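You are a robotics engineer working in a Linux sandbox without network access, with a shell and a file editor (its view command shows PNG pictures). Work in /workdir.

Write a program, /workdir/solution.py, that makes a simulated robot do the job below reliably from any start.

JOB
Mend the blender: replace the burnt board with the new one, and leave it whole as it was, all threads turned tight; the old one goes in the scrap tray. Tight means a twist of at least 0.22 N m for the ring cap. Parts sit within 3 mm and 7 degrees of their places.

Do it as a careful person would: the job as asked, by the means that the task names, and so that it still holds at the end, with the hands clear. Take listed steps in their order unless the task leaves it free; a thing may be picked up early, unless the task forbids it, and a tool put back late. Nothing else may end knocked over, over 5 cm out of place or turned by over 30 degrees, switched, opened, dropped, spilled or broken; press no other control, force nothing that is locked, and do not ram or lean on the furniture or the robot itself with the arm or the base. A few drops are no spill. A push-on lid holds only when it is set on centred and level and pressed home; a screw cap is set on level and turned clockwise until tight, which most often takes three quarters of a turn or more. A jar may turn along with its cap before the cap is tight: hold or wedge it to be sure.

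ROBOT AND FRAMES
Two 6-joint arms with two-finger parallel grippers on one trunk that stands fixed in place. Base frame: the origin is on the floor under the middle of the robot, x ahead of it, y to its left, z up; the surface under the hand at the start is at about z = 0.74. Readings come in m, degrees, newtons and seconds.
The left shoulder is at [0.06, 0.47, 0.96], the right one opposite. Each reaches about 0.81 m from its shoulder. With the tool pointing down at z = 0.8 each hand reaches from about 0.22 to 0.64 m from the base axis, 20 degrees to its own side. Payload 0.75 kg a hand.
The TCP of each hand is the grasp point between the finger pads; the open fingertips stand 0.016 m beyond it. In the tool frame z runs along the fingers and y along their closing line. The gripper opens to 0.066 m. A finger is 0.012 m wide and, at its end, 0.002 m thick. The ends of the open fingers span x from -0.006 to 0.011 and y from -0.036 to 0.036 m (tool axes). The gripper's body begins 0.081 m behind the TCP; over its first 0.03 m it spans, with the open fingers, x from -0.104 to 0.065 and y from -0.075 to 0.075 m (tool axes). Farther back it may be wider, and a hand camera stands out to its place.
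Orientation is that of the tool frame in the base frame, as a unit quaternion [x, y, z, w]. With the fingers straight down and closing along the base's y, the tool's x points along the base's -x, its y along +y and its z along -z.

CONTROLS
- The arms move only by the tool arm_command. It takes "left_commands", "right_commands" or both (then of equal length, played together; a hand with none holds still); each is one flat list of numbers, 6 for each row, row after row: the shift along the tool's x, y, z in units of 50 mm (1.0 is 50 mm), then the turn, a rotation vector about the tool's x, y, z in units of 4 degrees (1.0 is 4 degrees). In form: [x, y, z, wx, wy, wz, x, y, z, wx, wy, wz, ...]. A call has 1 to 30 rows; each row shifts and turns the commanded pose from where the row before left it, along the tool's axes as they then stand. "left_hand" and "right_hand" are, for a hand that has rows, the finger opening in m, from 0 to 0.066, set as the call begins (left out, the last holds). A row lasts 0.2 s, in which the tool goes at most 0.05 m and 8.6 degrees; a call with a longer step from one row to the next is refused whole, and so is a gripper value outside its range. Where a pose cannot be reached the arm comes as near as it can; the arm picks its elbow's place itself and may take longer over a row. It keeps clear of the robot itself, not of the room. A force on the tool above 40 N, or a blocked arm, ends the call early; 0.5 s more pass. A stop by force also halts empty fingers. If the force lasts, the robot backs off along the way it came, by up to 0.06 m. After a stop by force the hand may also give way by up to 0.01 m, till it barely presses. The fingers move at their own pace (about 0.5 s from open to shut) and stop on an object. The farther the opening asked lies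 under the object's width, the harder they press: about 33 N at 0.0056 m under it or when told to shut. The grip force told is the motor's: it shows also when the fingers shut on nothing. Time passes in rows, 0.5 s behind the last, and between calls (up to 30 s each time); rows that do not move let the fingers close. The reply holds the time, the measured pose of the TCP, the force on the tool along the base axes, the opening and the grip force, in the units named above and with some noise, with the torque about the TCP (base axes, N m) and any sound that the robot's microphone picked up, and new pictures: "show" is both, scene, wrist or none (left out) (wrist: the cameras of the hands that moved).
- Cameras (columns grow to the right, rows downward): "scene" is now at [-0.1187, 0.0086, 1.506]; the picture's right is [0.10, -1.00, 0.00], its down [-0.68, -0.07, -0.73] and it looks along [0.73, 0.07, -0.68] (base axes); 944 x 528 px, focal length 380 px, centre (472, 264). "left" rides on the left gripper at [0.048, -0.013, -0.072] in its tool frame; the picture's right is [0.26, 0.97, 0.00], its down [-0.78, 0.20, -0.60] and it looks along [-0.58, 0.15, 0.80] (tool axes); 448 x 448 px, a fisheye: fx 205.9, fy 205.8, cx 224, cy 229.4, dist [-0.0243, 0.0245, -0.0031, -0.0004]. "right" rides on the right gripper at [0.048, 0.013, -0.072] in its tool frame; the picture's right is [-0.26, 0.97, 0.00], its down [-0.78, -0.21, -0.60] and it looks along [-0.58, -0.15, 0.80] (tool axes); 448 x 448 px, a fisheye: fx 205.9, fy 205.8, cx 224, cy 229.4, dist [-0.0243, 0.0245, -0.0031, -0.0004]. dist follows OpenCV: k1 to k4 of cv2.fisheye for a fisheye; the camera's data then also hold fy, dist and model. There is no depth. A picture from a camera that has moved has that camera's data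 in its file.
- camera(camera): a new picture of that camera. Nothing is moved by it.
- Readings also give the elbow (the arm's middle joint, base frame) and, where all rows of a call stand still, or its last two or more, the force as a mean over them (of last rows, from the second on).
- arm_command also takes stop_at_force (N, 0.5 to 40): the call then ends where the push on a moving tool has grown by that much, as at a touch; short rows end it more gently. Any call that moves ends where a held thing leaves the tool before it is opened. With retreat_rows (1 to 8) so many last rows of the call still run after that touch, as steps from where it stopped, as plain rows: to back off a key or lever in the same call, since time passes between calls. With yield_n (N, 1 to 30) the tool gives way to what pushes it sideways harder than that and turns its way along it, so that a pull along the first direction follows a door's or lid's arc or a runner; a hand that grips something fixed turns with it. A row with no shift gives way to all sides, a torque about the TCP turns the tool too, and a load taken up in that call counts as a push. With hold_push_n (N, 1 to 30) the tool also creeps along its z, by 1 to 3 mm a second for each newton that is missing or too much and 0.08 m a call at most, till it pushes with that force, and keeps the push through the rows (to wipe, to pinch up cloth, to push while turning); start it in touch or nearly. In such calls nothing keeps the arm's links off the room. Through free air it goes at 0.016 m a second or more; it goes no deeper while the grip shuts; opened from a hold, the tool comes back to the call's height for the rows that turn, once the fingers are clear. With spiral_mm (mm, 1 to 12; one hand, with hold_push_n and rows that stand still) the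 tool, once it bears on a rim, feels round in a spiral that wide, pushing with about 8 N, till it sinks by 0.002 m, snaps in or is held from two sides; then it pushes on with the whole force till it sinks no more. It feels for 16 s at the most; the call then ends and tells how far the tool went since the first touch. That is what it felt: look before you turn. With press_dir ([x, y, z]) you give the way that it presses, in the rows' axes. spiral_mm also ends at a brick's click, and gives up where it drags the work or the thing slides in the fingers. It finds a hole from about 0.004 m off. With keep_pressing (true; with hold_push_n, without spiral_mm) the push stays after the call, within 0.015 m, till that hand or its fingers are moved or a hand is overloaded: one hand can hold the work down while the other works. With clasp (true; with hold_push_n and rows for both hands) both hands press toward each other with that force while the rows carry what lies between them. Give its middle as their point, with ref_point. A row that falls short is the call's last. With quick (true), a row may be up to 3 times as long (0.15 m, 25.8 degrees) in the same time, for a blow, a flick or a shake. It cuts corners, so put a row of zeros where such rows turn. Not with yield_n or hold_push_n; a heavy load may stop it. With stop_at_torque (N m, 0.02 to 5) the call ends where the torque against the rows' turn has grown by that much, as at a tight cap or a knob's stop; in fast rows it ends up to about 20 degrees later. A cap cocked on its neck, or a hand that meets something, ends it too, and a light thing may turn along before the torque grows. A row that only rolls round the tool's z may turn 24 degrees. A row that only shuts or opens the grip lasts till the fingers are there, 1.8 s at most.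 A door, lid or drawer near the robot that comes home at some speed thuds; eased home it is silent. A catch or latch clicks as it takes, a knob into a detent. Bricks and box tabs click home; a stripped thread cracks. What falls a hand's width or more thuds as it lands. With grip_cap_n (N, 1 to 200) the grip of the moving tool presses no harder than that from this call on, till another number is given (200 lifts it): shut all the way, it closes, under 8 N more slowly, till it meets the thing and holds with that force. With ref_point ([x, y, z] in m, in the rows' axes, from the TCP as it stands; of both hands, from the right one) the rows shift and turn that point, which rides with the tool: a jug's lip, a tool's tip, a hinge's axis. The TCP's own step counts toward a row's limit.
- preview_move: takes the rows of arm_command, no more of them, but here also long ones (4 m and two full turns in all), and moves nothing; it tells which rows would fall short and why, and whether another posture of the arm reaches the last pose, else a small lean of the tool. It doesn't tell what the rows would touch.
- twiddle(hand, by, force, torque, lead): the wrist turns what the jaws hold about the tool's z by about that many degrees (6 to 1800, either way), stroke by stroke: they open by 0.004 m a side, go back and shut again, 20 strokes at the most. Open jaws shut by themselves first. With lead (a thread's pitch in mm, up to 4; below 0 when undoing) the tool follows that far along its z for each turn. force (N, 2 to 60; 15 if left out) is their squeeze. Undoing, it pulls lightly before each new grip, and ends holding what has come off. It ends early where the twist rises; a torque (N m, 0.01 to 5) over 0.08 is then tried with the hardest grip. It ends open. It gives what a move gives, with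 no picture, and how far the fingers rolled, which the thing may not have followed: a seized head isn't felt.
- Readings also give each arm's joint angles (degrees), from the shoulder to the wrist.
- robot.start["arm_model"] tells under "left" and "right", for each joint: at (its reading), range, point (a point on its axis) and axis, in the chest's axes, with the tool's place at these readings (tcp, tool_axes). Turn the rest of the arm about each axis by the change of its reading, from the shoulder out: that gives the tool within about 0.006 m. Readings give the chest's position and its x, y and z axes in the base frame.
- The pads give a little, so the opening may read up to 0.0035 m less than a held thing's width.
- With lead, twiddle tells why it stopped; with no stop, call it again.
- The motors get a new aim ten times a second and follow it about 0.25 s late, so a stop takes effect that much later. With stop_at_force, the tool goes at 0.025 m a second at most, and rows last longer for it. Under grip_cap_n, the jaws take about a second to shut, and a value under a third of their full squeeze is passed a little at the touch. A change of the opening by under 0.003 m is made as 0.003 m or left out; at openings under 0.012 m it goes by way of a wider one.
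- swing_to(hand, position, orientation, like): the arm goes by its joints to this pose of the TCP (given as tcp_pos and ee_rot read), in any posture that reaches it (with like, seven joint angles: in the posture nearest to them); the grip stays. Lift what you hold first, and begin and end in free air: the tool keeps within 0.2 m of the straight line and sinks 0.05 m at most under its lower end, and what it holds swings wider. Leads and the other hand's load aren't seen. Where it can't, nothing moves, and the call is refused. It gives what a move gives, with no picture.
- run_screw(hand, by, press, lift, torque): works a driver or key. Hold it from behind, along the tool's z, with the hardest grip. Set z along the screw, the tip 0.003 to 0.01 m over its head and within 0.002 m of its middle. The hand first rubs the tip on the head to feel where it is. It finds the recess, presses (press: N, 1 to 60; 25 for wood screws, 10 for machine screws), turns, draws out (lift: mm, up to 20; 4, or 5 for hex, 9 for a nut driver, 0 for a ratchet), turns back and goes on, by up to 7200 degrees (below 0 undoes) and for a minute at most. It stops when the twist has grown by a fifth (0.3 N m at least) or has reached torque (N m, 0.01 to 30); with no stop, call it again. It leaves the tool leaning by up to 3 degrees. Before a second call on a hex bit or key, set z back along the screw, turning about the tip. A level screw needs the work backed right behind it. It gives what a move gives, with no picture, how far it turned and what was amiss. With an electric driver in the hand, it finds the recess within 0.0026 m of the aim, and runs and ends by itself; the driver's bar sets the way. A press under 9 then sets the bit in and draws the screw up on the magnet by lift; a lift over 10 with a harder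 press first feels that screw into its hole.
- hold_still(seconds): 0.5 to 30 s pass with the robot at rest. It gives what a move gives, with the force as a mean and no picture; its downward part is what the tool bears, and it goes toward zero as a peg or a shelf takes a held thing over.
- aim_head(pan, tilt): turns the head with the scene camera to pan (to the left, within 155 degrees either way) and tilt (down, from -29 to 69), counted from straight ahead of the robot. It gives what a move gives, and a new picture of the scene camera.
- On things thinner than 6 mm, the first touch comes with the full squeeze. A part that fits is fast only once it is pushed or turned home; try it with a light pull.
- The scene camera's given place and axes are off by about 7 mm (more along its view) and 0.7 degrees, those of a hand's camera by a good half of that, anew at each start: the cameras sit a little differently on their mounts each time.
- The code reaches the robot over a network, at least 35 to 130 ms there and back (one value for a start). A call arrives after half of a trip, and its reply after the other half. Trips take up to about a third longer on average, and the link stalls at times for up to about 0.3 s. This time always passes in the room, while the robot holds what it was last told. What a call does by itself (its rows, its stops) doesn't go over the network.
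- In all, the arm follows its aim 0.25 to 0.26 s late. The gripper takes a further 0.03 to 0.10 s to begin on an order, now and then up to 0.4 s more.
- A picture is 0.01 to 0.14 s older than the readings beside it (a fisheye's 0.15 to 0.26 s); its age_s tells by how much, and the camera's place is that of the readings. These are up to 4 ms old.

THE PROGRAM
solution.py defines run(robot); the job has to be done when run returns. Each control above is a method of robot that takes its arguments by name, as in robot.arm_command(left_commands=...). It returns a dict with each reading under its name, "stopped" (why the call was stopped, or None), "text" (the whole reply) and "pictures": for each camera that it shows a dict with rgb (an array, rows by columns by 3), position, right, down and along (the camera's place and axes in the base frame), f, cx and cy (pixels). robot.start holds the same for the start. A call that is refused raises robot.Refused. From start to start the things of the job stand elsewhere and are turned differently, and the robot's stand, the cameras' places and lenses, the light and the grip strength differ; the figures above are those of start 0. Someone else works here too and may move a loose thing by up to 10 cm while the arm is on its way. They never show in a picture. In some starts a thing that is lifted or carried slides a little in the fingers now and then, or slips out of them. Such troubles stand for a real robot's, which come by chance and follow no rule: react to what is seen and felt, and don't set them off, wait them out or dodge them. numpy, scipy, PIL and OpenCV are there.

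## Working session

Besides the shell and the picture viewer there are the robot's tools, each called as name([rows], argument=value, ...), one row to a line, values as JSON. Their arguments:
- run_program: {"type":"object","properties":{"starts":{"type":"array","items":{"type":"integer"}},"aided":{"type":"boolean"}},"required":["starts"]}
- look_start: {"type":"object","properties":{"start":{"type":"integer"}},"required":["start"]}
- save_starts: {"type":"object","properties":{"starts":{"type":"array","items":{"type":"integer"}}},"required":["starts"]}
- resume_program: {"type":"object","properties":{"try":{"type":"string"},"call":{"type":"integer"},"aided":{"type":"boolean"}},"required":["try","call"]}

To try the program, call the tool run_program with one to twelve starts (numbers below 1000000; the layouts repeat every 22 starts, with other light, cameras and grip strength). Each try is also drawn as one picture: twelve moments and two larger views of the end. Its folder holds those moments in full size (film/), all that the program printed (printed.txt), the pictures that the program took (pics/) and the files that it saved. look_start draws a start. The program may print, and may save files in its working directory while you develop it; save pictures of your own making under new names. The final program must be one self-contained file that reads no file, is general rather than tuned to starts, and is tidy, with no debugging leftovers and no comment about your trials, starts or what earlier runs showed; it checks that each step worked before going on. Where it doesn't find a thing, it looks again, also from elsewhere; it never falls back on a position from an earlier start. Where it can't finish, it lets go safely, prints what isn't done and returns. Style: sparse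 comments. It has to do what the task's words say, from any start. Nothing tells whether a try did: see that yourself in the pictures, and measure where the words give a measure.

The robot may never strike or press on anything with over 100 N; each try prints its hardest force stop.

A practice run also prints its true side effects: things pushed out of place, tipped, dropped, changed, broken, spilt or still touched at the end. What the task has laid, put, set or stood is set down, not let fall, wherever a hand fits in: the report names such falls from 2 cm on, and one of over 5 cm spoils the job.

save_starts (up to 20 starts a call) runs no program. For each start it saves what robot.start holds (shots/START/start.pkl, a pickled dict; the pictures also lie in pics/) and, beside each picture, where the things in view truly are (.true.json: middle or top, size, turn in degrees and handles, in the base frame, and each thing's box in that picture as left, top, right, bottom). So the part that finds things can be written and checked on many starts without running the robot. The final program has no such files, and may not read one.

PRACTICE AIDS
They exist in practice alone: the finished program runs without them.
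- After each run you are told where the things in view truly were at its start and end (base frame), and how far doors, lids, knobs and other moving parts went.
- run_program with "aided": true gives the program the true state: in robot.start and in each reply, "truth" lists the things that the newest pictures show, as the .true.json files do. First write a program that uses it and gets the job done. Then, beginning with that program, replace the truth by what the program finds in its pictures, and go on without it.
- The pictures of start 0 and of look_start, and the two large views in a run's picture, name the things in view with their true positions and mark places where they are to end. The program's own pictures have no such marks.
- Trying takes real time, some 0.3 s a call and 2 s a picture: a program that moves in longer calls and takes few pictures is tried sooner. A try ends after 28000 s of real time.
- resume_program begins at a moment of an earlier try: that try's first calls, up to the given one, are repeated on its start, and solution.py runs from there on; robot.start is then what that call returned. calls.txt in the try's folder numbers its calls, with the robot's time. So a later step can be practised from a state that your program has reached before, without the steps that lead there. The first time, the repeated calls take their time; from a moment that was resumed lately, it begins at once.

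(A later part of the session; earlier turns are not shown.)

```bash
cd /workdir && cat src/50_bench.py
```

```text
def tour(arm, number):
    """Varied poses that look down on the arm's side of the table from above all things."""
    for k in range(14 * number, 14 * number + 14):
        a, b, c, d, e = (k * np.sqrt([2, 3, 5, 7, 11]) + 0.5) % 1
        azimuth = HANDED[arm.side] * (55 * a - 5)
        sight = leaning(azimuth + 360 * c, 28 * d)[:, 2]
        R = about(sight, 240 * e - 120) @ turn(np.cross(-EZ, sight)) @ leaning(azimuth, 20 * b - 15)
        yield at_height(SHOULDER[arm.side] + heading(azimuth) * (0.3 + 0.25 * b), 1.05 + 0.04 * d), R


def raised(pose, height):
    return pose[0] + EZ * height, pose[1]


CELL = 0.01
CELLS = np.stack(np.meshgrid(np.arange(0.1, 0.8, CELL), np.arange(-0.5, 0.8, CELL), [TABLE], indexing="ij"), -1)[:, :, 0]
CEILING = lattice(np.arange(0.25, 0.9, 0.03), np.arange(-0.6, 0.7, 0.03), [0.98], [0])

PLATFORM = lattice([0.17], np.arange(-0.6, 0.61, 0.025), (0.78, 0.82), [0.04])


def bare_table(shots, near):
    """The cells that most pictures show in the colour that the table has around the given place."""
    uv = [shot.project(CELLS) for shot in shots]
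    shown = np.array([shot.shows(u) for shot, u in zip(shots, uv)])
    hue = np.diff(np.log([shot.sample(u, cv2.blur(shot.image, (3, 3))) + 5 for shot, u in zip(shots, uv)]), axis=-1)
    usual = np.median(hue[shown & (norm((CELLS - near)[..., :2]) < 0.25)], axis=0)
    return (shown & (norm(hue - usual) < 0.22)).sum(0) >= np.maximum(3, 0.4 * shown.sum(0))


class Bench:
    """The two arms and what is known of the things; looking, picking up and putting down."""

    def __init__(self, robot):
        readings = dict(robot.start)
        self.left, self.right = self.arms = [Arm(robot, readings, side) for side in ("left", "right")]
        nest = np.vstack([box(0.067, 0.075, (-0.008, 0)), box(0.067, 0.107, (-0.02, -0.019))])
        body = np.vstack([drum(0.028, (-0.1, 0)), box(0.006, 0.036, (0, 0.011)) - EX * 0.006, box(0.005, 0.005, (0, 0.09))])
        self.nest = Thing("blender", WHOLE, nest, NEST_TOP, 180)
        self.body = Thing("open body", open_body, body, BODY_TOP, 360, BODY)
        self.knob = Thing("knob", KNOB, drum(0.019, (-0.013, 0)), TABLE + 0.013)
        self.ring = Thing("ring cap", RING, drum(0.0255, (-0.012, 0)), TABLE + 0.012)
        self.shell = Thing("shell", SHELL, drum(0.027, (-0.075, 0)), TABLE + 0.075)
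        self.board, self.burnt = Board("new board", NEW_EDGES), Board("burnt board", BURNT_EDGES)
        self.block = Thing("board block", BLOCK, box(0.044, 0.07, (-0.008, 0)), BLOCK_TOP, 180, BLOCK_EDGES)
        self.tray = Thing("scrap tray", TRAY, TRAY[:, :3] * 0.97, TRAY_TOP, 180)
        self.things = [self.nest, self.body, self.knob, self.ring, self.shell, self.board, self.burnt, self.block, self.tray]
        self.cloud, self.room = CEILING, np.zeros(CELLS.shape[:2])
        self.tours, self.close_ups = dict.fromkeys(self.arms, 0), []

    def home(self, arm):
        azimuth = -HANDED[arm.side] * 15
        return at_height(SHOULDER[arm.side] + heading(azimuth) * 0.28, 1.08), leaning(azimuth, 0)

    def held(self, arm):
        return next((thing for thing in self.things if thing.arm is arm), None)

    def standing(self, ignored=None):
        return [thing for thing in self.things if thing.p is not None and not thing.arm and thing is not ignored]

    def obstacles(self, ignored=None):
        return np.vstack([self.cloud, PLATFORM] + [thing.points() for thing in self.standing(ignored)])

    def surroundings(self, arm):
        return np.vstack([self.obstacles()] + [other.bulk() for other in self.arms if other is not arm])

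    def travel(self, arm, pose):
        thing = self.held(arm)
        arm.travel(*pose, self.surroundings(arm), thing and ConvexHull(thing.in_tool(thing.solid)))

    def retire(self, *arms):
        for arm in arms:
            if norm(arm.pose()[0] - self.home(arm)[0]) > 0.025:
                self.travel(arm, self.home(arm))

    def fits(self, arm, poses, width, obstacles, margin=0.0):
        return arm.reaches(*poses) and all(arm.clearance(arm.solve(*pose), obstacles, width) > margin for pose in poses)

    def look_around(self, arm):
        shots, obstacles = [], np.vstack([self.surroundings(arm), CEILING])
        self.tours[arm] += 1
        for k, pose in enumerate(tour(arm, self.tours[arm] - 1)):
            if self.fits(arm, [pose], OPEN, obstacles, 0.025):
                self.travel(arm, pose)
                arm.grip((OPEN, 0.03)[k % 2])
                shots.append(arm.look())
        self.retire(arm)
        return shots

    def candidates(self, thing, *views):
        """The likeliest places of a thing on the table, apart from those of other things."""
        found = [place for shots in views if shots for place in search(
            thing.rough, shots, np.array([0.47, 0.12, thing.rest]), (0.3, 0.56), thing.yaws[::2], count=4)]
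        places, taken = [], [other.p for other in self.standing(thing) if other is not self.tray]
        for _, p, R in sorted(found, key=lambda place: -place[0]):
            if all(norm(p - other) > 0.02 for other in taken):
                taken.append(p)
                places.append((p, R if thing.period else thing.R))
        return places

    def survey(self):
        """Calibrates both arms, puts them in one frame, and finds the things and the free table."""
        clouds, views, bare = [], [], False
        for arm in self.arms:
            arm.swing(arm.solve(*self.home(arm)))
        for arm in self.arms:
            shots = self.look_around(arm)
            cloud = calibrate(arm, shots)
            p, R = self.candidates(self.nest, shots)[0]
            for _ in range(2):
                support, p, R = refine(WHOLE, shots, p, about(EZ, bearing(R[:, 0])), [0.005] * 3 + [0.3, 0.3, 8], (5, 3, 2, 2))
            if support < 0.3:
                raise Trouble("the blender is not to be seen")
            if arm is self.left:
                self.nest.p, self.nest.R = at_height(p, NEST_TOP), about(EZ, bearing(R[:, 0]))
            arm.shift += self.nest.p - p
            clouds.append(cloud + self.nest.p - p)
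            views.append(shots)
            bare = bare | bare_table(shots, self.nest.p)
        self.room = cv2.distanceTransform(np.pad(np.uint8(bare), 1), cv2.DIST_L2, 5)[1:-1, 1:-1] * CELL
        for part, top in ((self.body, BODY_TOP), (self.shell, SHELL_TOP), (self.ring, RING_TOP), (self.knob, KNOB_TOP)):
            part.p, part.R = at_height(self.nest.p, top), self.nest.R
        for thing, seen in ((self.block, views[:1]), (self.tray, views[1:]), (self.board, views)):
            thing.p, thing.R = self.candidates(thing, *seen)[0]
        cloud = np.vstack(clouds)
        cloud = cloud[(cloud[:, 2] > TABLE + 0.025) & (cloud[:, 0] > 0.25)]
        known = np.vstack([thing.points()[:, :3] for thing in self.standing()])
        cloud = cloud[(KDTree(known).query(cloud)[0] > 0.03) & (KDTree(cloud).query(cloud, 5)[0][:, -1] < 0.025)]
        self.cloud = np.c_[cloud, np.full(len(cloud), 0.015)]

    def vantages(self, arm, thing):
        """Two poses from which the hand camera looks steeply down on a thing from near, and from different sides."""
        obstacles, azimuth, options = self.surroundings(arm), arm.outward(thing.p), []
        screens = obstacles[norm(obstacles[:, :3] - thing.p) > 0.04]
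        for back, lean, swing, roll in product((0.07, 0.11, 0.16, 0.24), (0, 15, 30, 45), (0, 45, -45), (0, 60, -60, 130, -130)):
            R = leaning(azimuth + swing, lean, roll)
            p = thing.p - R @ [0.005, 0, back]
            sight = p + R @ arm.eye[0] - thing.p
            cost = np.degrees(np.arccos(unit(sight)[2])) + 200 * back + 0.03 * abs(roll - swing) + 0.1 * lean
            options.append((cost, (p, R), sight))
        chosen = []
        for _, pose, sight in sorted(options, key=lambda option: option[0]):
            if all(unit(sight) @ unit(other) < 0.92 for _, other in chosen) and self.fits(arm, [pose], OPEN, obstacles, 0.015):
                seen = screens[:, :3] - thing.p
                if norm(seen - np.clip(seen @ sight / (sight @ sight), 0, 1)[:, None] * sight).min() > 0.015:
                    chosen.append((pose, sight))
                    if len(chosen) == 2:
                        return [pose for pose, _ in chosen]
        return []

    def inspect(self, arm, thing):
        """Measures a thing's pose from near; tells whether it is there."""
        self.retire(*[other for other in self.arms if other is not arm])
        self.close_ups = []
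        for pose in self.vantages(arm, thing):
            self.travel(arm, pose)
            if not self.close_ups:
                arm.grip(OPEN)
            self.close_ups.append(arm.look())
        return bool(self.close_ups) and thing.measure(self.close_ups)

    def whereabouts(self, thing):
        """Places to look for a thing: where it was, what is seen from there, and what is seen on looking around."""
        yield thing.p, thing.R
        yield from self.candidates(thing, self.close_ups)[:2]
        self.retire(*self.arms)
        yield from self.candidates(thing, *[self.look_around(arm) for arm in self.arms])[:4]

    def find(self, thing, arm=None):
        """Finds a thing and measures its pose with the given arm's camera or else the nearer one's; returns that arm."""
        last = thing.p, thing.R
        for thing.p, thing.R in self.whereabouts(thing):
            viewer = arm or min(self.arms, key=lambda arm: norm(thing.p - SHOULDER[arm.side]) - 0.05 * (arm is self.left))
            if self.inspect(viewer, thing):
                return viewer
        thing.p, thing.R = last
        raise Trouble(f"the {thing.name} is not to be found")

    def glance(self, shot, thing, height=0.0007):
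        """Corrects a thing's pose by one picture."""
        if not thing.fit([shot], [(thing.p, thing.R)], [0.002, 0.002, height, 0.4, 0.4, 1.5], 0.33):
            raise Trouble(f"the {thing.name} is not where it was")

    def check_hold(self, thing):
        """Makes sure that a thing is still in the fingers, and measures how it sits there; returns the picture."""
        arm, shot = thing.arm, thing.arm.look()
        if not thing.gripped():
            raise Trouble(f"the {thing.name} has left the fingers")
        thing.centre()
        thing.follow()
        thing.measure_held(shot)
        thing.attach(arm)
        return shot

    def take(self, arm, thing, grasp, width, aim=None):
        """Comes down on a thing from above and grips it, aiming with the hand camera at it or at what it stands in."""
        aim = aim or thing
        self.travel(arm, raised(hand(thing.p, thing.R, grasp), 0.04))
        arm.grip(min(width + 0.018, OPEN))
        arm.settle(*raised(hand(thing.p, thing.R, grasp), 0.032), 0.003)
        before = aim.p
        self.glance(arm.look(), aim)
        if aim is not thing:
            thing.p = thing.p + aim.p - before
        pose = hand(thing.p, thing.R, grasp)
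        arm.settle(*raised(pose, 0.018), 0.002)
        if arm.lower(*pose) > 0.004:
            raise Trouble(f"the fingers do not get down beside the {thing.name}")
        arm.relax()
        thing.width = arm.grip(0)
        if not -0.007 < thing.width - width < 0.003:
            thing.seated &= thing.width > 0.005
            raise Trouble(f"the fingers have not got the {thing.name}")
        arm.relax()
        thing.attach(arm)

    def lift(self, thing, way, step=0.006):
        arm = thing.arm
        arm.clearing = arm.pose()[0] + way, arm.pose()[1]
        arm.line(*arm.clearing, step)
        if not thing.gripped():
            raise Trouble(f"the {thing.name} has left the fingers")
        thing.seated = False

    def let_go(self, thing, p, R, seated=True):
        """Leaves a thing in the given pose."""
        arm = thing.arm
        arm.relax()
        thing.p, thing.R, thing.seated, thing.arm = p, R, seated, None
        arm.grip(min(thing.width + 0.016, OPEN))
        arm.rise(arm.pose()[0][2] + 0.033)

    def put(self, thing, p, R, into=None):
        """Sets a thing down by touch."""
        arm = thing.arm
        self.travel(arm, raised(hand(p, R, thing.grasp), 0.045))
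        shot = self.check_hold(thing)
        if into:
            self.glance(shot, into, 0.002)
        pose = hand(p, R, thing.grasp)
        arm.settle(*raised(pose, 0.016), 0.003)
        if arm.lower(*pose, -0.016) > 0.014:
            raise Trouble(f"the {thing.name} does not get down")
        self.let_go(thing, p, R, False)

    def spots(self, near, room, ignored=None):
        """Free places on the table, the nearest first."""
        cells = CELLS[::3, ::3][self.room[::3, ::3] > 0.055]
        taken = np.vstack([thing.points()[:, :2] for thing in self.standing(ignored)])
        cells = cells[KDTree(taken).query(cells[:, :2])[0] > room]
        return cells[norm((cells - near)[:, :2]).argsort()]
```

```bash
cd /workdir && sed -n 1,300p src/60_job.py
```

```text
PITCH, THREAD, FIRM = 0.00125, 0.004, 0.42
TIP = EX * 0.026
STROKE = LOW, HIGH = -60, 60


def lying(spot, yaw, back_up):
    """The pose of a board on the table; on its parts it lies a little aslant."""
    if back_up:
        return at_height(spot, TABLE + 0.0072), about(EZ, yaw) @ about(EY, 4)
    return at_height(spot, TABLE + 0.0008), about(EZ, yaw) @ OVERTURNED


def flat_grasp(back_up, yaw, lean, roll):
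    """A grasp on a lying board, by its edges or its ends; for one that lies flat the fingertips touch the table."""
    axes, by_ends = leaning(yaw, lean, roll), yaw % 180 != 0
    sink = -((FINGER - PAD) @ axes[2]).min()
    if back_up:
        return np.array([0 if by_ends else -0.011, 0, sink - (0.004 if by_ends else 0.0055)]), axes
    return np.array([0 if by_ends else -0.016, 0, 0.0015 - sink]), OVERTURNED @ axes


def span(grasp):
    return 0.052 if abs(grasp[1][0, 1]) > 0.7 else 0.03


def shell_stayed(p, before, after):
    """Whether the wall under a lifted part is seen to have stayed behind rather than to have followed the hand."""
    facing = about(EZ, bearing(p - before.camera()[0]))
    wall = np.array([circle(0.025, -depth, LIGHT, 120)[45:76, :3] for depth in np.arange(0.013, 0.06, 0.002)]) @ facing.T + p
    stayed, followed = [abs(after.sample(shot.project(wall)) - before.sample(before.project(wall))).mean() for shot in (after, before)]
    log('pull', stayed, followed)
    return followed > 0.8 * stayed


def spindle_stayed(p, before, after):
    """Whether the brass spindle has gone from the hole of the lifted ring cap."""
    hole = before.project(p + lattice(*[np.linspace(-0.005, 0.005, 21)] * 2, [0.004]))[None]
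    was, now = [np.percentile(shot.sample(hole) @ GOLD, 95) for shot in (before, after)]
    log('pull', was, now)
    return now < 0.6 * was + 5


class Job(Bench):
    """The steps of the repair. Each can be begun anew after a mishap."""

    def __init__(self, robot):
        super().__init__(robot)
        self.burnt.seated, self.holding, self.seats = True, False, {}
        self.facing = self.wound = 0

    def can_take(self, arm, thing, p, R, grasp):
        pose = hand(p, R, grasp)
        return self.fits(arm, [pose, raised(pose, 0.045)], min(span(grasp) + 0.018, OPEN), self.obstacles(thing))

    def flat_grasps(self, arm, board, p, R, yaws=(0, 180, 90, 270)):
        for yaw, lean, roll in sorted(product(yaws, (0, 15, 25, 35, 43), (0, 180)), key=lambda way: (way[0] % 180, way[1])):
            grasp = flat_grasp(R[2, 2] > 0, yaw, lean, roll)
            if self.can_take(arm, board, p, R, grasp):
                yield grasp

    def laying(self, arm, board, grasp, taker, useful):
        """A place and turn in which a hand can lay a board down so that it is of use to the hand that takes it next."""
        near = self.nest.p + ([-0.1, 0.3, 0] if arm is taker is self.left else [-0.12, -0.1, 0])
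        for spot in self.spots(near, 0.06, board)[:60]:
            yaws = np.arange(0, 360, 20)
            for yaw in yaws[abs(wrap(yaws - self.left.outward(spot) + 90)).argsort()]:
                p, R = lying(spot, yaw, grasp[1][2, 2] < 0)
                if self.can_take(arm, board, p, R, grasp) and useful(p, R):
                    return p, R
        return None

    def in_block(self, yaw):
        """The pose of a board that stands in the block with its bare back toward the yaw, counted from the block's."""
        return self.block.p + EZ * 0.015, self.block.R @ about(EZ, yaw) @ UPRIGHT

    def in_slot(self):
        return self.body.p + self.body.R @ [-0.006, 0, 0.026], self.body.R @ UPRIGHT

    def entering(self):
        """The pose of the held board in the slot, a little aslant if the arm falls short of the upright one."""
        p, R = self.in_slot()
        for axes in [R @ about(EY, -tilt) for tilt in range(8)]:
            pose = p + (R - axes) @ TIP, axes
            if self.left.reaches(raised(hand(*pose, self.board.grasp), 0.025)):
                return pose
        raise Trouble("the slot is out of reach")

    def standing_plan(self, p, R):
        """A slanting grasp on the lying new board with which it can be stood in the block, and the way it then faces."""
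        for lean, yaw in product((39, 34, 29), (180, 0)):
            grasp = flat_grasp(R[2, 2] > 0, 0, lean, 180)
            if self.can_take(self.left, self.board, p, R, grasp):
                poses = [raised(hand(*self.in_block(yaw), grasp), height) for height in (0, 0.03)]
                if self.fits(self.left, poses, 0.046, self.obstacles(self.board)):
                    return grasp, yaw
        return None

    def scrapping_plan(self, p, R):
        """A grasp on the lying burnt board with which the right hand can lay it in the tray, and its pose there."""
        right, tray = self.right, self.tray
        for grasp in self.flat_grasps(right, self.burnt, p, R, (0, 180)):
            for yaw in np.arange(0, 360, 15):
                place = raised(lying(tray.p, right.outward(tray.p) + yaw, R[2, 2] > 0), 0.004)
                if self.can_take(right, self.burnt, *place, grasp):
                    return grasp, place
        return None

    def top_grasp(self, p, R):
        """The easiest grasp from above on the standing board with which it goes into the blender."""
        options = []
        for roll, lean in product((180, 0), range(-15, 25, 3)):
            grasp = np.array([-0.019, 0, -0.001]), UPRIGHT.T @ leaning(0, lean, roll)
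            poses = [raised(hand(*place, grasp), height) for place in ((p, R), self.in_slot()) for height in (0, 0.025)]
            if self.left.reaches(*poses[:2]) and self.left.reaches(*poses[2:]):
                options.append((abs(lean) / 2 - roll - self.left.ease(*poses), grasp))
        return min(options, key=lambda option: option[0])[1] if options else None

    def round_grasp(self, p, depth, height, turns=()):
        """A grasp with which the left arm can lift and turn a round part: upright, but leaning to keep the elbow bent."""
        left, other, options = self.left, self.right.bulk(), []
        for lean, swing in product(range(0, 44, 4), (0, -25, -50) if self.holding else [0]):
            grasp = -EZ * depth, leaning(swing, lean)
            poses = [hand(p + EZ * h, self.radial(p, a), grasp) for h, a in [(0, 0), (height, 0), *product([THREAD], turns)]]
            if self.fits(left, poses, 0.056, other, 0.002):
                options.append((lean - swing / 10 - left.ease(*poses), grasp))
        if not options:
            raise Trouble("the blender is out of the left arm's reach")
        return min(options, key=lambda option: option[0])[1]

    def radial(self, p, turned=0):
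        return about(EZ, self.left.outward(p) + turned)

    def seat(self, thing, place, tip, rim, aim=None, tries=12):
        """Lowers a thing past the rim of its seat, which it meets that far above it; where it bears on that, tries beside."""
        arm = thing.arm
        for k in range(tries):
            p, R = place()
            pose = hand(p + heading(137.5 * k) * 0.0006 * k**0.5, R, thing.grasp)
            arm.settle(*raised(pose, rim + 0.006), 0.0015, thing.in_tool(tip))
            height = arm.lower(*pose, -0.008, thing.in_tool(tip), guided=rim)
            if height < min(0.004, 0.6 * rim):
                return
            if aim and abs(height - rim) < 0.004:
                aim.p = aim.p + EZ * (height - rim) / 2
            arm.line(*raised(pose, rim + 0.012), 0.004)
            shot = self.check_hold(thing)
            if aim:
                self.glance(shot, aim)
        raise Trouble(f"the {thing.name} does not go into its place")

    def move_over(self, board, viewer, taker, plan):
        """Lays a board, with whichever hand gets at it, where there is a plan for it."""
        for arm in self.arms:
            if next(self.flat_grasps(arm, board, board.p, board.R), None):
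                if arm is not viewer:
                    viewer = self.find(board, arm)
                for grasp in self.flat_grasps(arm, board, board.p, board.R):
                    place = self.laying(arm, board, grasp, taker, plan)
                    if place:
                        self.take(arm, board, grasp, span(grasp))
                        self.lift(board, EZ * 0.03)
                        return self.put(board, *place)
        raise Trouble(f"neither hand can get at the {board.name}")

    def take_up(self, board, viewer, arm, plan):
        """Picks a lying board up by a plan, moving it first if there is none; returns the rest of the plan."""
        if not plan(board.p, board.R):
            self.move_over(board, viewer, arm, plan)
            viewer = None
        if viewer is not arm:
            self.find(board, arm)
        if not plan(board.p, board.R):
            raise Trouble(f"the {board.name} does not lie well")
        grasp, rest = plan(board.p, board.R)
        self.take(arm, board, grasp, span(grasp))
        self.lift(board, EZ * 0.04)
        return rest

    def stand(self):
        """Stands the held new board in the block."""
        board, left = self.board, self.left
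        self.travel(left, raised(hand(*self.in_block(self.facing), board.grasp), 0.04))
        for height in (0.035, 0.024):
            left.settle(*raised(hand(*self.in_block(self.facing), board.grasp), height), 0.003)
            self.glance(self.check_hold(board), self.block)
        self.seat(board, lambda: self.in_block(self.facing), TIP, 0.011, self.block)
        self.let_go(board, *self.in_block(self.facing))

    def stand_board(self):
        """Stands the new board in the block, contacts down, so that it can be taken from above."""
        self.find(self.block, self.left)
        self.facing = self.take_up(self.board, self.find(self.board), self.left, self.standing_plan)
        self.stand()

    def holding_pose(self, foot):
        """Where the right hand grips the blender from the side, as deep, low and level as it reaches."""
        right, azimuth = self.right, self.right.outward(foot)
        for short, height, lean in product((-0.005, -0.001, 0.003, 0.005), (0.075, 0.09, 0.108), (90, 86, 82)):
            R = leaning(azimuth, lean)
            p = foot + EZ * height - R @ PAD - heading(azimuth) * short
            q = right.solve(p, R)
            if q is not None and q[1] < LIMITS[1, 1] - 0.01 and q[4] < -0.18:
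                return p, R
        return None

    def hold_body(self):
        """The right hand holds the body down in its nest, if it reaches that far."""
        right, foot, azimuth = self.right, self.nest.p, self.right.outward(self.nest.p)
        back, outline = -heading(azimuth), np.vstack([NEST, placed(SEAM, 0, self.nest.R.T @ about(EZ, azimuth))])
        pose = self.holding_pose(foot + back * 0.012)
        if not pose:
            return
        self.travel(right, (pose[0] + back * 0.058, pose[1]))
        right.grip(OPEN)
        right.settle(pose[0] + back * 0.043, pose[1], 0.002)
        shot, spread = right.look(), [0.006, 0.006, 0.004, 0.3, 0.3, 2]
        support, seen, _ = max((refine(outline, [shot], foot + shift, self.nest.R, spread, (10, 6, 3, 2, 2))
                                for shift in np.vstack([np.eye(3), -np.eye(3)]) * 0.006), key=lambda fit: fit[0])
        pose = self.holding_pose(seen if support > 0.35 else foot) or pose
        right.settle(pose[0] + back * 0.025, pose[1], 0.0015)
        right.line(*pose, 0.005)
        right.relax()
        self.holding = 0.052 < right.grip(0) < 0.06
        right.relax()
        if not self.holding:
            self.release_body()

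    def release_body(self):
        self.right.grip(OPEN)
        self.holding = False
        self.right.withdraw()
        self.retire(self.right)

    def sight(self, part):
        """Finds a round part and tells whether it is on the blender; the first time, notes how it sits there."""
        self.find(part, self.left)
        if part not in self.seats:
            self.seats[part] = part.p, self.radial(part.p)
            part.R = self.radial(part.p)
        part.R, part.seated = about(EZ, bearing(part.R[:, 0])), part.p[2] > BODY_TOP
        return part.seated

    def place_on(self, part, below):
        """The pose that a part had on the blender, over the axis of the one below it."""
        p, R = self.seats[part]
        return at_height(below.p, p[2]), R

    def sits(self, part, below, margin):
        """Whether a part is seen squarely on the one below it, and no higher than it was."""
        seated, off = self.sight(part), part.p - self.place_on(part, below)[0]
        log('sits', part.name, mm(off))
        return seated and off[2] < margin and norm(off[:2]) < 0.0035

    def pull_off(self, part, stayed, aside=0.0):
        """Lifts a part a little and, if the blender stays behind, right off; tells whether it came."""
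        left = self.left
        before, (p, R), left.heard = left.look(), left.pose(), ""
        for shift in (aside, aside + EZ * 0.015, EZ * 0.015):
            short = -left.line(p + shift, R, 0.002)[2]
        if "pop" not in left.heard and (short > 0.006 or not stayed(part.p, before, left.look())):
            left.line(p, R, 0.003)
            return False
        self.lift(part, EZ * 0.021)
        return True

    def park(self, part):
        for spot in self.spots(self.nest.p + [0.01, 0.4, 0], 0.075):
            p = at_height(spot, part.rest)
            pose = hand(p, self.radial(p), part.grasp)
            if self.fits(self.left, [pose, raised(pose, 0.06)], OPEN, self.surroundings(self.left), 0.01):
                return self.put(part, p, self.radial(p))
        raise Trouble(f"there is no room for the {part.name}")

    def remove_knob(self):
        """Pulls the knob off; a body that is not held is wedged in its nest by a push to the side."""
        knob = self.knob
        if self.sight(knob):
            self.retire(self.left)
            self.hold_body()
            self.take(self.left, knob, self.round_grasp(knob.p, 0.004, 0.04), 0.038)
            if not self.pull_off(knob, shell_stayed, knob.R[:, 1] * (0 if self.holding else 0.017)):
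                raise Trouble("the knob does not come off")
            self.park(knob)
            self.release_body()

    def wind(self, grasp, start, end):
        """Turns the hand about the ring cap's axis."""
        angles = np.linspace(start, end, int(abs(end - start) / 6) + 2)[1:]
        self.left.track(self.left.plan([hand(self.ring.p, self.radial(self.ring.p, a), grasp) for a in angles]))

    def regrip(self, grasp, start, end):
        left, ring = self.left, self.ring
        left.relax()
        left.grip(OPEN)
        self.wind(grasp, start, end)
        left.resync()
        left.settle(*hand(ring.p, self.radial(ring.p, end), grasp), 0.0015)
        left.relax()
        left.grip(0)
        if not ring.gripped():
```

```bash
cd /workdir && sed -n 300,600p src/60_job.py; cat dev/core.py
```

```text
        if not ring.gripped():
            raise Trouble("the fingers have lost the ring cap")

    def take_ring(self):
        ring = self.ring
        ring.R, grasp = self.radial(ring.p), self.round_grasp(self.seats[ring][0], 0.0035, 0.04, STROKE)
        self.take(self.left, ring, grasp, 0.052)
        return grasp

    def remove_ring(self):
        ring = self.ring
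        if not self.sight(ring):
            return
        grasp, at = self.take_ring(), 0
        risen, top = ring.p[2] - self.seats[ring][0][2], self.seats[ring][0][2] + THREAD
        undone = 360 * max(risen - 0.001, 0) / PITCH
        while undone < 2500:
            self.wind(grasp, at, HIGH)
            ring.p, undone = at_height(ring.p, min(ring.p[2] + PITCH * (HIGH - at) / 360, top)), undone + HIGH - at
            at = 0 if undone > 1250 and at else LOW
            self.regrip(grasp, HIGH, at)
            if at == 0:
                ring.attach(self.left)
                if self.pull_off(ring, spindle_stayed):
                    return self.park(ring)
                self.regrip(grasp, 0, 0)
        raise Trouble("the ring cap does not come off")

    def take_shell(self):
        shell = self.shell
        self.take(self.left, shell, self.round_grasp(self.seats[shell][0], 0.012, 0.115), 0.053)
        self.lift(shell, EZ * 0.012, 0.002)
        self.lift(shell, EZ * 0.1)

    def remove_shell(self):
        if self.sight(self.shell):
            self.take_shell()
            self.park(self.shell)

    def remove_burnt(self):
        """Draws the burnt board out of its slot and lays it down for the right hand."""
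        burnt, body, left = self.burnt, self.body, self.left
        if not burnt.seated:
            return
        self.find(body, left)
        burnt.p, burnt.R = self.in_slot()
        grasp = np.array([-0.014, 0, -0.002]), UPRIGHT.T @ leaning(0, 55)
        place = self.laying(left, burnt, grasp, self.right, self.scrapping_plan)
        if not place:
            raise Trouble("there is no room to hand the burnt board over")
        self.take(left, burnt, grasp, 0.03, body)
        self.lift(burnt, EZ * 0.02, 0.003)
        self.lift(burnt, body.R @ [-0.04, 0, 0.01])
        self.put(burnt, *place)

    def scrapped(self):
        return (abs((self.burnt.p - self.tray.p) @ self.tray.R)[:2] < [0.05, 0.07]).all()

    def scrap_burnt(self):
        burnt, tray, right = self.burnt, self.tray, self.right
        self.find(tray, right)
        viewer = self.find(burnt)
        if not self.scrapped():
            self.put(burnt, *self.take_up(burnt, viewer, right, self.scrapping_plan), tray)
            self.find(burnt, right)
        if not self.scrapped():
            raise Trouble("the burnt board is not in the tray")

    def find_standing_board(self):
        self.find(self.block, self.left)
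        self.facing += 180 * (self.in_block(self.facing)[1][:, 2] @ self.board.R[:, 2] < 0)
        self.board.p, self.board.R = self.in_block(self.facing)

    def draw_block(self):
        """Draws the block, by the board in it, just near enough for a grasp from above."""
        board, block, left = self.board, self.block, self.left
        toward = unit((SHOULDER["left"] - board.p) * FLAT)
        need = next(by for by in np.arange(0, 0.2, 0.004) if self.top_grasp(board.p + toward * by, board.R))
        way = toward * (need + 0.009)
        self.take(left, board, board.grasp, 0.03, block)
        left.line(left.pose()[0] + way + EZ * 0.002, left.pose()[1], 0.003)
        block.p = block.p + way
        self.let_go(board, *self.in_block(self.facing))
        self.find_standing_board()

    def fit_board(self):
        board, body, left = self.board, self.body, self.left
        if not board.seated:
            self.stand_board()
        self.find(body, left)
        self.find_standing_board()
        if not self.top_grasp(board.p, board.R):
            self.draw_block()
        grasp = self.top_grasp(board.p, board.R)
        if not grasp:
            raise Trouble("the board block is too far away")
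        self.take(left, board, grasp, 0.03, self.block)
        self.lift(board, EZ * 0.035, 0.004)
        self.check_hold(board)
        p, R = raised(hand(*self.entering(), board.grasp), 0.025)
        self.travel(left, (p + body.R @ [-0.045, 0, 0.008], R))
        left.line(p - body.R[:, 0] * 0.006, R, 0.008)
        self.glance(self.check_hold(board), body)
        self.seat(board, self.entering, TIP, 0.011, body)
        self.let_go(board, *self.in_slot())
        shot, foot = left.look(), lattice((0.003, 0.006, 0.009), (-0.011, -0.008, 0.008, 0.011), [0]) @ board.R.T + board.p
        red, green, _ = np.median(shot.sample(shot.project(foot[None]))[0], axis=0)
        log('mounted', red, green)
        if green < 1.2 * red:
            board.p, board.seated = at_height(board.p, board.rest), False
            raise Trouble("the new board is not in the slot")

    def bring(self, part, p, R, height):
        self.travel(self.left, raised(hand(p, R, part.grasp), height))
        self.left.settle(*raised(hand(p, R, part.grasp), height - 0.005), 0.002)
        self.check_hold(part)

    def find_key(self):
        """Turns the shell to and fro under a light push until it sinks over the body's key and resists."""
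        shell, left = self.shell, self.left
        shell.R, p = self.radial(shell.p), shell.p - EZ * 0.004
        self.take(left, shell, self.round_grasp(p, 0.012, 0.04, STROKE), 0.053)
        for angle in np.r_[0:HIGH:4, HIGH:LOW:-4]:
            left.line(*hand(p, self.radial(p, angle), shell.grasp))
            if abs(left.twist()) > 0.3:
                left.line(*hand(p, self.radial(p, angle + 8 * np.sign(left.twist())), shell.grasp))
                break
        self.let_go(shell, *self.seats[shell])

    def fit_shell(self):
        shell, left, foot = self.shell, self.left, -EZ * 0.075
        p, R = self.place_on(shell, self.body)
        if self.sits(shell, self.body, 0.0018):
            return
        self.take_shell()
        self.bring(shell, p, R, 0.113)
        if left.lower(*hand(p, R, shell.grasp), 0.022, shell.in_tool(foot), 0.007) > 0.03:
            raise Trouble("the shell does not go over the board")
        self.check_hold(shell)
        self.seat(shell, lambda: (p, R), foot, 0.006, tries=6)
        self.let_go(shell, p, R)
        if not self.sits(shell, self.body, 0.0018):
            self.find_key()
            if not self.sits(shell, self.body, 0.0018):
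                raise Trouble("the shell does not sit right")

    def set_ring(self):
        ring = self.ring
        p, R = raised(self.place_on(ring, self.shell), THREAD)
        self.take_ring()
        self.lift(ring, EZ * 0.04)
        self.bring(ring, p, R, 0.038)
        self.seat(ring, lambda: (p, R), -EZ * 0.012, 0.018)
        self.let_go(ring, p, R)
        self.wound = 0
        if not self.sight(ring):
            raise Trouble("the ring cap is not on the blender")

    def screw(self, grasp, at):
        """Turns the ring cap clockwise, by small steps near the thread's end; returns the angle at which it resists or the stroke ends."""
        while True:
            step = min(20 if self.wound < 900 else 4, at - LOW)
            self.wind(grasp, at, at - step)
            at, self.wound = at - step, self.wound + step
            if at == LOW or self.left.twist() > FIRM:
                return at

    def tighten(self):
        """Screws the ring cap down until it resists in two grips running, then eases the body off the nest's key."""
        ring, left, grasp, start, resisted = self.ring, self.left, self.take_ring(), 0, False
        for _ in range(18):
            end = self.screw(grasp, start)
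            if resisted and end > start - 25:
                left.relax()
                self.wind(grasp, end + 3, end + 5)
                return self.let_go(ring, ring.p, ring.R)
            ring.p = at_height(ring.p, max(ring.p[2] - PITCH * (start - end) / 360, self.seats[ring][0][2]))
            self.regrip(grasp, end, HIGH)
            start, resisted = HIGH, end > LOW
        raise Trouble("the ring cap does not get tight")

    def fit_ring(self):
        if not self.sight(self.ring):
            self.set_ring()
        self.tighten()
        if not self.sits(self.ring, self.shell, 0.0025):
            self.remove_ring()
            raise Trouble("the ring cap does not go all the way down")

    def set_knob(self):
        knob = self.knob
        p, R = self.place_on(knob, self.ring)
        self.take(self.left, knob, self.round_grasp(p, 0.004, 0.04), 0.038)
        self.lift(knob, EZ * 0.04)
        self.bring(knob, p, R, 0.033)
        self.seat(knob, lambda: (p, R), -EZ * 0.013, 0.009)
        self.let_go(knob, p, R)
        if not self.sight(knob):
            raise Trouble("the knob is not on the blender")

    def press_knob(self):
        """Presses the knob with the fingertips until it snaps home."""
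        knob, left = self.knob, self.left
        p, R = self.place_on(knob, knob)
        aim, axes = pose = hand(p, R, self.round_grasp(p, -0.005, 0.04))
        self.travel(left, raised(pose, 0.03))
        left.grip(0.012)
        left.settle(*raised(pose, 0.012), 0.002)
        for _ in range(9):
            if "snap" not in left.heard and left.read("wrist_force")[2] < 30:
                left.line(aim, axes, 0.002)
                aim = aim - EZ * 0.003 - 0.6 * FLAT * left.error(*pose)
        left.withdraw()

    def fit_knob(self):
        knob, left = self.knob, self.left
        left.heard = ""
        if not self.sight(knob):
            self.set_knob()
        if "snap" not in left.heard:
            self.press_knob()
        if not self.sits(knob, self.ring, 0.0025 if "snap" in left.heard else 0.0008):
            raise Trouble("the knob does not snap home")

    def rest(self):
        self.retire(*self.arms)

    def recover(self):
        """Gets both hands empty and into free air."""
        for arm in self.arms:
            thing = self.held(arm)
            if thing and not thing.seated and not thing.gripped():
                thing.follow()
                above = thing in self.seats and norm((thing.p - self.seats[thing][0])[:2]) < 0.02
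                thing.p = self.seats[thing][0] if above else at_height(thing.p, thing.rest)
            if thing and (thing.seated or not thing.gripped()):
                thing.arm = None
            if not self.held(arm):
                arm.relax()
                arm.grip(min(arm.read("grip_width") + 0.016, OPEN))
            arm.withdraw()
        self.holding = False
        for thing in filter(None, map(self.held, self.arms)):
            if thing in self.seats:
                self.park(thing)
            elif place := self.laying(thing.arm, thing, thing.grasp, thing.arm, lambda p, R: True):
                self.put(thing, *place)
            else:
                self.stand()

    def leave(self):
        self.recover()
        self.rest()

    def persist(self, step):
        """Tries a step several times; tells whether it was done."""
        for attempt in range(5):
            try:
                if attempt:
                    self.recover()
                step()
                return True
            except Exception as trouble:
                print(f"{step.__name__}: {trouble}")
                log(traceback.format_exc())
        return False

    def steps(self):
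        return [self.survey, self.stand_board, self.remove_knob, self.remove_ring, self.remove_shell, self.remove_burnt,
                self.scrap_burnt, self.fit_board, self.fit_shell, self.fit_ring, self.fit_knob, self.rest]


def run(robot):
    job = Job(robot)
    undone = list(dropwhile(job.persist, job.steps()))
    if undone:
        job.persist(job.leave)
        print("Not done:", ", ".join(step.__name__.replace("_", " ") for step in undone))
import os,glob,pickle,sys,time,traceback,functools
for f in sorted(glob.glob('/workdir/src/*.py')): exec(compile(open(f).read(),f,'exec'))
np.set_printoptions(precision=4, suppress=True, linewidth=200)
VERB=[0];COUNT=[0];TAG=[''];LOG=[None];DEPTH=[0];JOB=[None]
def log(*a):
    if LOG[0]: print('  '*DEPTH[0]+' '.join(str(x) for x in a),file=LOG[0],flush=True)
def mm(v): return '('+' '.join('%.1f'%(x*1e3) for x in np.ravel(v))+')'
def ang(R): return '[yaw %.1f z %s]'%(bearing(R[:,0]) if abs(R[2,0])<.7 else bearing(R[:,2]),np.degrees(np.arcsin(R[2].clip(-1,1))).round(1))
TRUE={'knob':'top knob','shell':'handle shell','open body':'blender body','blender':'blender body'}
def truth(r,name):
    for t in r.get('truth') or []:
        if t['name']==TRUE.get(name,name) and 'centre' in t: return t
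def tr(thing):
    t=truth(JOB[0].left.readings,thing.name)
    return '' if not t else 'TRUE %s yaw %s tilt %s z %s'%(t['centre'],t['yaw'],t['tilt'],t['foot_top_z'])
def say(thing): return thing.name+(' ?' if thing.p is None else ' '+mm(thing.p)+ang(thing.R))+' '+tr(thing)
def dump(shot,readings,tag):
    a=shot.arm;j=JOB[0]
    d=dict(pic=shot.lens,cam=a.side if a else 'scene',tag=tag,truth=readings.get('truth'),read={k:v for k,v in readings.items() if k not in('pictures','text','truth')},cal=a and (a.offset.copy(),a.shift.copy(),a.eye),
           things=j and {t.name:(t.p,t.R,t.grasp if t.arm else None) for t in j.things})
    pickle.dump(d,open(f'p{COUNT[0]:03d}_{d["cam"]}_{tag}.pkl','wb'));shot.name=COUNT[0];COUNT[0]+=1
_look=Arm.look
def look(self):
    s=_look(self);f=sys._getframe(1)
    while f.f_code.co_name in('wrapper','look'): f=f.f_back
    t=f.f_locals.get('thing') or f.f_locals.get('part');dump(s,self.readings,f.f_code.co_name.strip('<>').replace('_','')+('-'+t.name.split()[0] if t else ''));log('pic',s.name);return s
Arm.look=look
def traced(cls,name,before=None,after=None):
    g=getattr(cls,name)
    def wrapper(self,*a,**k):
        if before: log(name,before(self,*a,**k))
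        DEPTH[0]+=bool(before)
        try: r=g(self,*a,**k)
        finally: DEPTH[0]-=bool(before)
        if after: log(name,'->',after(self,r,*a,**k))
        return r
    wrapper.__name__=name;setattr(cls,name,wrapper)
def instrument():
    F=lambda s:'F %s Tz %.2f'%(s.read('wrist_force'),s.read('wrist_torque')[2])
    traced(Arm,'line',after=lambda s,r,p,*a,**k:s.side[0]+' '+mm(p)+' err '+mm(r)+' '+F(s)+(' lag %s'%(np.degrees(s.joints()-s.command).round(2)) if VERB[0] else ''))
    traced(Arm,'lower',lambda s,p,*a,**k:mm(p),lambda s,r,*a,**k:mm(r))
    traced(Arm,'grip',after=lambda s,r,*a,**k:'%s %s %.4f %sN'%(s.side[0],a,r,s.read('grip_force')))
    traced(Arm,'travel',after=lambda s,r,p,*a,**k:s.side[0]+' '+mm(p)+' err '+mm(s.pose()[0]-p)+' q '+str(np.degrees(s.joints()).round()))
    traced(Job,'wind',after=lambda s,r,g,a,b,*x,**k:tr(s.ring)[25:40]+tr(s.shell)[25:40]+'%d %d off %s '%(a,b,mm(s.left.pose()[0]+s.left.pose()[1]@PAD-s.ring.p-g[0]))+F(s.left)+' T6 %.2f'%(s.left.read('wrist_torque')@s.left.pose()[1][:,2])+' lag6 %.1f w %.4f'%(np.degrees(s.left.joints()-s.left.command)[5],s.left.read('grip_width')))
    for n in 'inspect glance take close_on'.split():
        if hasattr(Job,n): traced(Job,n,lambda s,a,t,*x,**k:say(t),lambda s,r,a,t,*x,**k:'%s %s'%(r,say(t)))
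    for n in 'find check_hold put seat pull_off let_go'.split():
        if hasattr(Job,n): traced(Job,n,lambda s,t,*x,**k:t.name+(' grasp '+mm(t.grasp[0]) if t.arm else ''),lambda s,r,t,*x,**k:'%s %s'%('' if isinstance(r,Shot) else r,say(t))+(' grasp '+mm(t.grasp[0]) if t.arm else ''))
    for n in('refine','search','calibrate'):
        def w(*a,_g=globals()[n],_n=n,**k):
            r=_g(*a,**k)
            if _n=='refine': log('refine %.2f'%r[0],'moved',mm(r[1]-a[2]),np.degrees(rotvec(a[3].T@r[2])).round(1))
            elif _n=='search': log('search',[('%.2f'%x[0],mm(x[1]),round(bearing(x[2][:,0]))) for x in r])
            else: log('calibrate',np.degrees(a[0].offset).round(1),mm(a[0].shift),mm(a[0].eye[0]),len(r))
            return r
        globals()[n]=w
class Proxy:
    def __init__(s,robot,n=0): s.robot,s.n,s.start,s.Refused=robot,n,robot.start,robot.Refused
    def __getattr__(s,k):
        def f(**kw):
            try: r=getattr(s.robot,k)(**kw);s.n+=1
            except s.Refused as e: s.n+=1;log('!! refused',k,str(e)[:200]);raise
            for l in r['text'].splitlines():
                if l.split(':')[0] not in r or l.startswith('heard'): log('!!',l[:300])
            if r.get('stopped'): log('!! stopped',r['stopped'])
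            return r
        return f
def checkpoint(job,robot,name):
    keep=job.close_ups;job.close_ups=[]
    for a in job.arms: a.robot=None
    r=job.left.readings;pics=r.pop('pictures',None)
    pickle.dump((robot.n,job),open(f'ck_{name}.pkl','wb'));log('== CHECKPOINT',name,'call',robot.n,'t',r['t'],'real %.0f'%(time.time()-T0),'cpu %.0f'%time.process_time())
    job.close_ups=keep;r['pictures']=pics
    for a in job.arms: a.robot=robot
T0=time.time()
def develop(robot,resume=None,until=None,extra=None):
    LOG[0]=open('log.txt','w');instrument();robot=Proxy(robot);first=None
    if robot.start['t']>1 and not resume:
        best=[]
        for f in glob.glob('/workdir/runs/*/log.txt'):
            for l in open(f):
                if 'CHECKPOINT' in l: w=l.split();best.append((abs(float(w[6])-robot.start['t']),f.split('/')[-2],w[2]))
        def gap(b):
            r=pickle.load(open('/workdir/runs/%s/ck_%s.pkl'%b[1:],'rb'))[1].left.readings
            return b[0]*.001+sum(norm(np.subtract(r[k],robot.start[k])) for k in('left_tcp_pos','right_tcp_pos'))
        resume=min(sorted(best)[:6],key=gap)[1:];print('resuming',resume)
    if resume:
        robot.n,job=pickle.load(open('/workdir/runs/%s/ck_%s.pkl'%resume,'rb'));first=resume[1];job.left.readings.update(robot.start)
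        for a in job.arms: a.robot=robot
        fresh=Job(type('R',(),dict(start=pickle.load(open('/workdir/shots/0/start.pkl','rb')))))
        for a,b in zip(job.things,fresh.things):
            a.outline,a.rough,a.solid=b.outline,b.rough,b.solid
            for k,v in b.__dict__.items(): a.__dict__.setdefault(k,v)
        for k,v in fresh.__dict__.items(): job.__dict__.setdefault(k,v)
    else: job=Job(robot)
    JOB[0]=job;steps=job.steps();names=[s.__name__ for s in steps]
    try:
        for step in steps[names.index(first) if first else 0:]:
            checkpoint(job,robot,step.__name__)
            if step.__name__==until: break
            if not job.persist(step): raise Trouble('given up')
        if extra: extra(job,robot)
        print('DONE',job.left.readings['t'],robot.n,COUNT[0])
    except Exception as e:
        log(traceback.format_exc());print('FAILED in',step.__name__,repr(e)[:200]);job.left.look()
def loadshots(pats,arms=None,cal=False):
    """shots from saved pictures; arms are shared per side"""
    arms={} if arms is None else arms;out=[]
    for pat in [pats] if isinstance(pats,str) else pats:
        for f in sorted(glob.glob(pat)):
            d=pickle.load(open(f,'rb'));h=d['cam'];a=None
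            if h!='scene':
                r=dict(d['read'],pictures={h:d['pic']})
                if h not in arms: arms[h]=Arm(None,r,h)
                a=arms[h];a.readings=r
                if cal: a.offset,a.shift,a.eye=d['cal']
            s=Shot(d['pic'],a);s.truth=d['truth'];s.name=f;s.things=d.get('things');out.append(s)
    return out
def rect(shot,p,R,w,h,step=.0001):
    G=np.stack(np.meshgrid(np.arange(-w/2,w/2,step),np.arange(h/2,-h/2,-step),[0]),-1)[:,:,0]
    im=cv2.remap(shot.lens['rgb'][...,::-1].copy(),np.float32(shot.project(G@R.T+p)),None,cv2.INTER_CUBIC)
    for k in np.arange(-int(w/.01),int(w/.01)+1)*.005:
        X=int((k+w/2)/step);cv2.line(im,(X,0),(X,8),(0,255,255));cv2.putText(im,'%d'%round(k*1e3),(X-8,20),0,.35,(0,255,255))
    for k in np.arange(-int(h/.01),int(h/.01)+1)*.005:
        Y=int((h/2-k)/step);cv2.line(im,(0,Y),(8,Y),(0,255,255));cv2.putText(im,'%d'%round(k*1e3),(10,Y+4),0,.35,(0,255,255))
    return im
def over(shot,outline,p,R,size=120,px=400,text=''):
    uv=shot.project(placed(outline,p,R)[:,:3]);c=np.median(uv,0);size=max(size,int(np.ptp(uv,axis=0).max()*1.25));size=min(size,440);sc=px/size
    M=np.array([[sc,0,px/2-sc*c[0]],[0,sc,px/2-sc*c[1]]]);im=cv2.warpAffine(shot.lens['rgb'][...,::-1].copy(),M,(px,px),flags=cv2.INTER_CUBIC)
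    for u,ok in zip(uv@M[:,:2].T+M[:,2],shot.shows(uv)): cv2.circle(im,tuple(np.int32(np.clip(u,-999,999)*16)),20,(255,0,255) if ok else (255,255,0),-1,cv2.LINE_AA,4)
    cv2.putText(im,text,(3,14),0,.45,(0,255,255));return im
```

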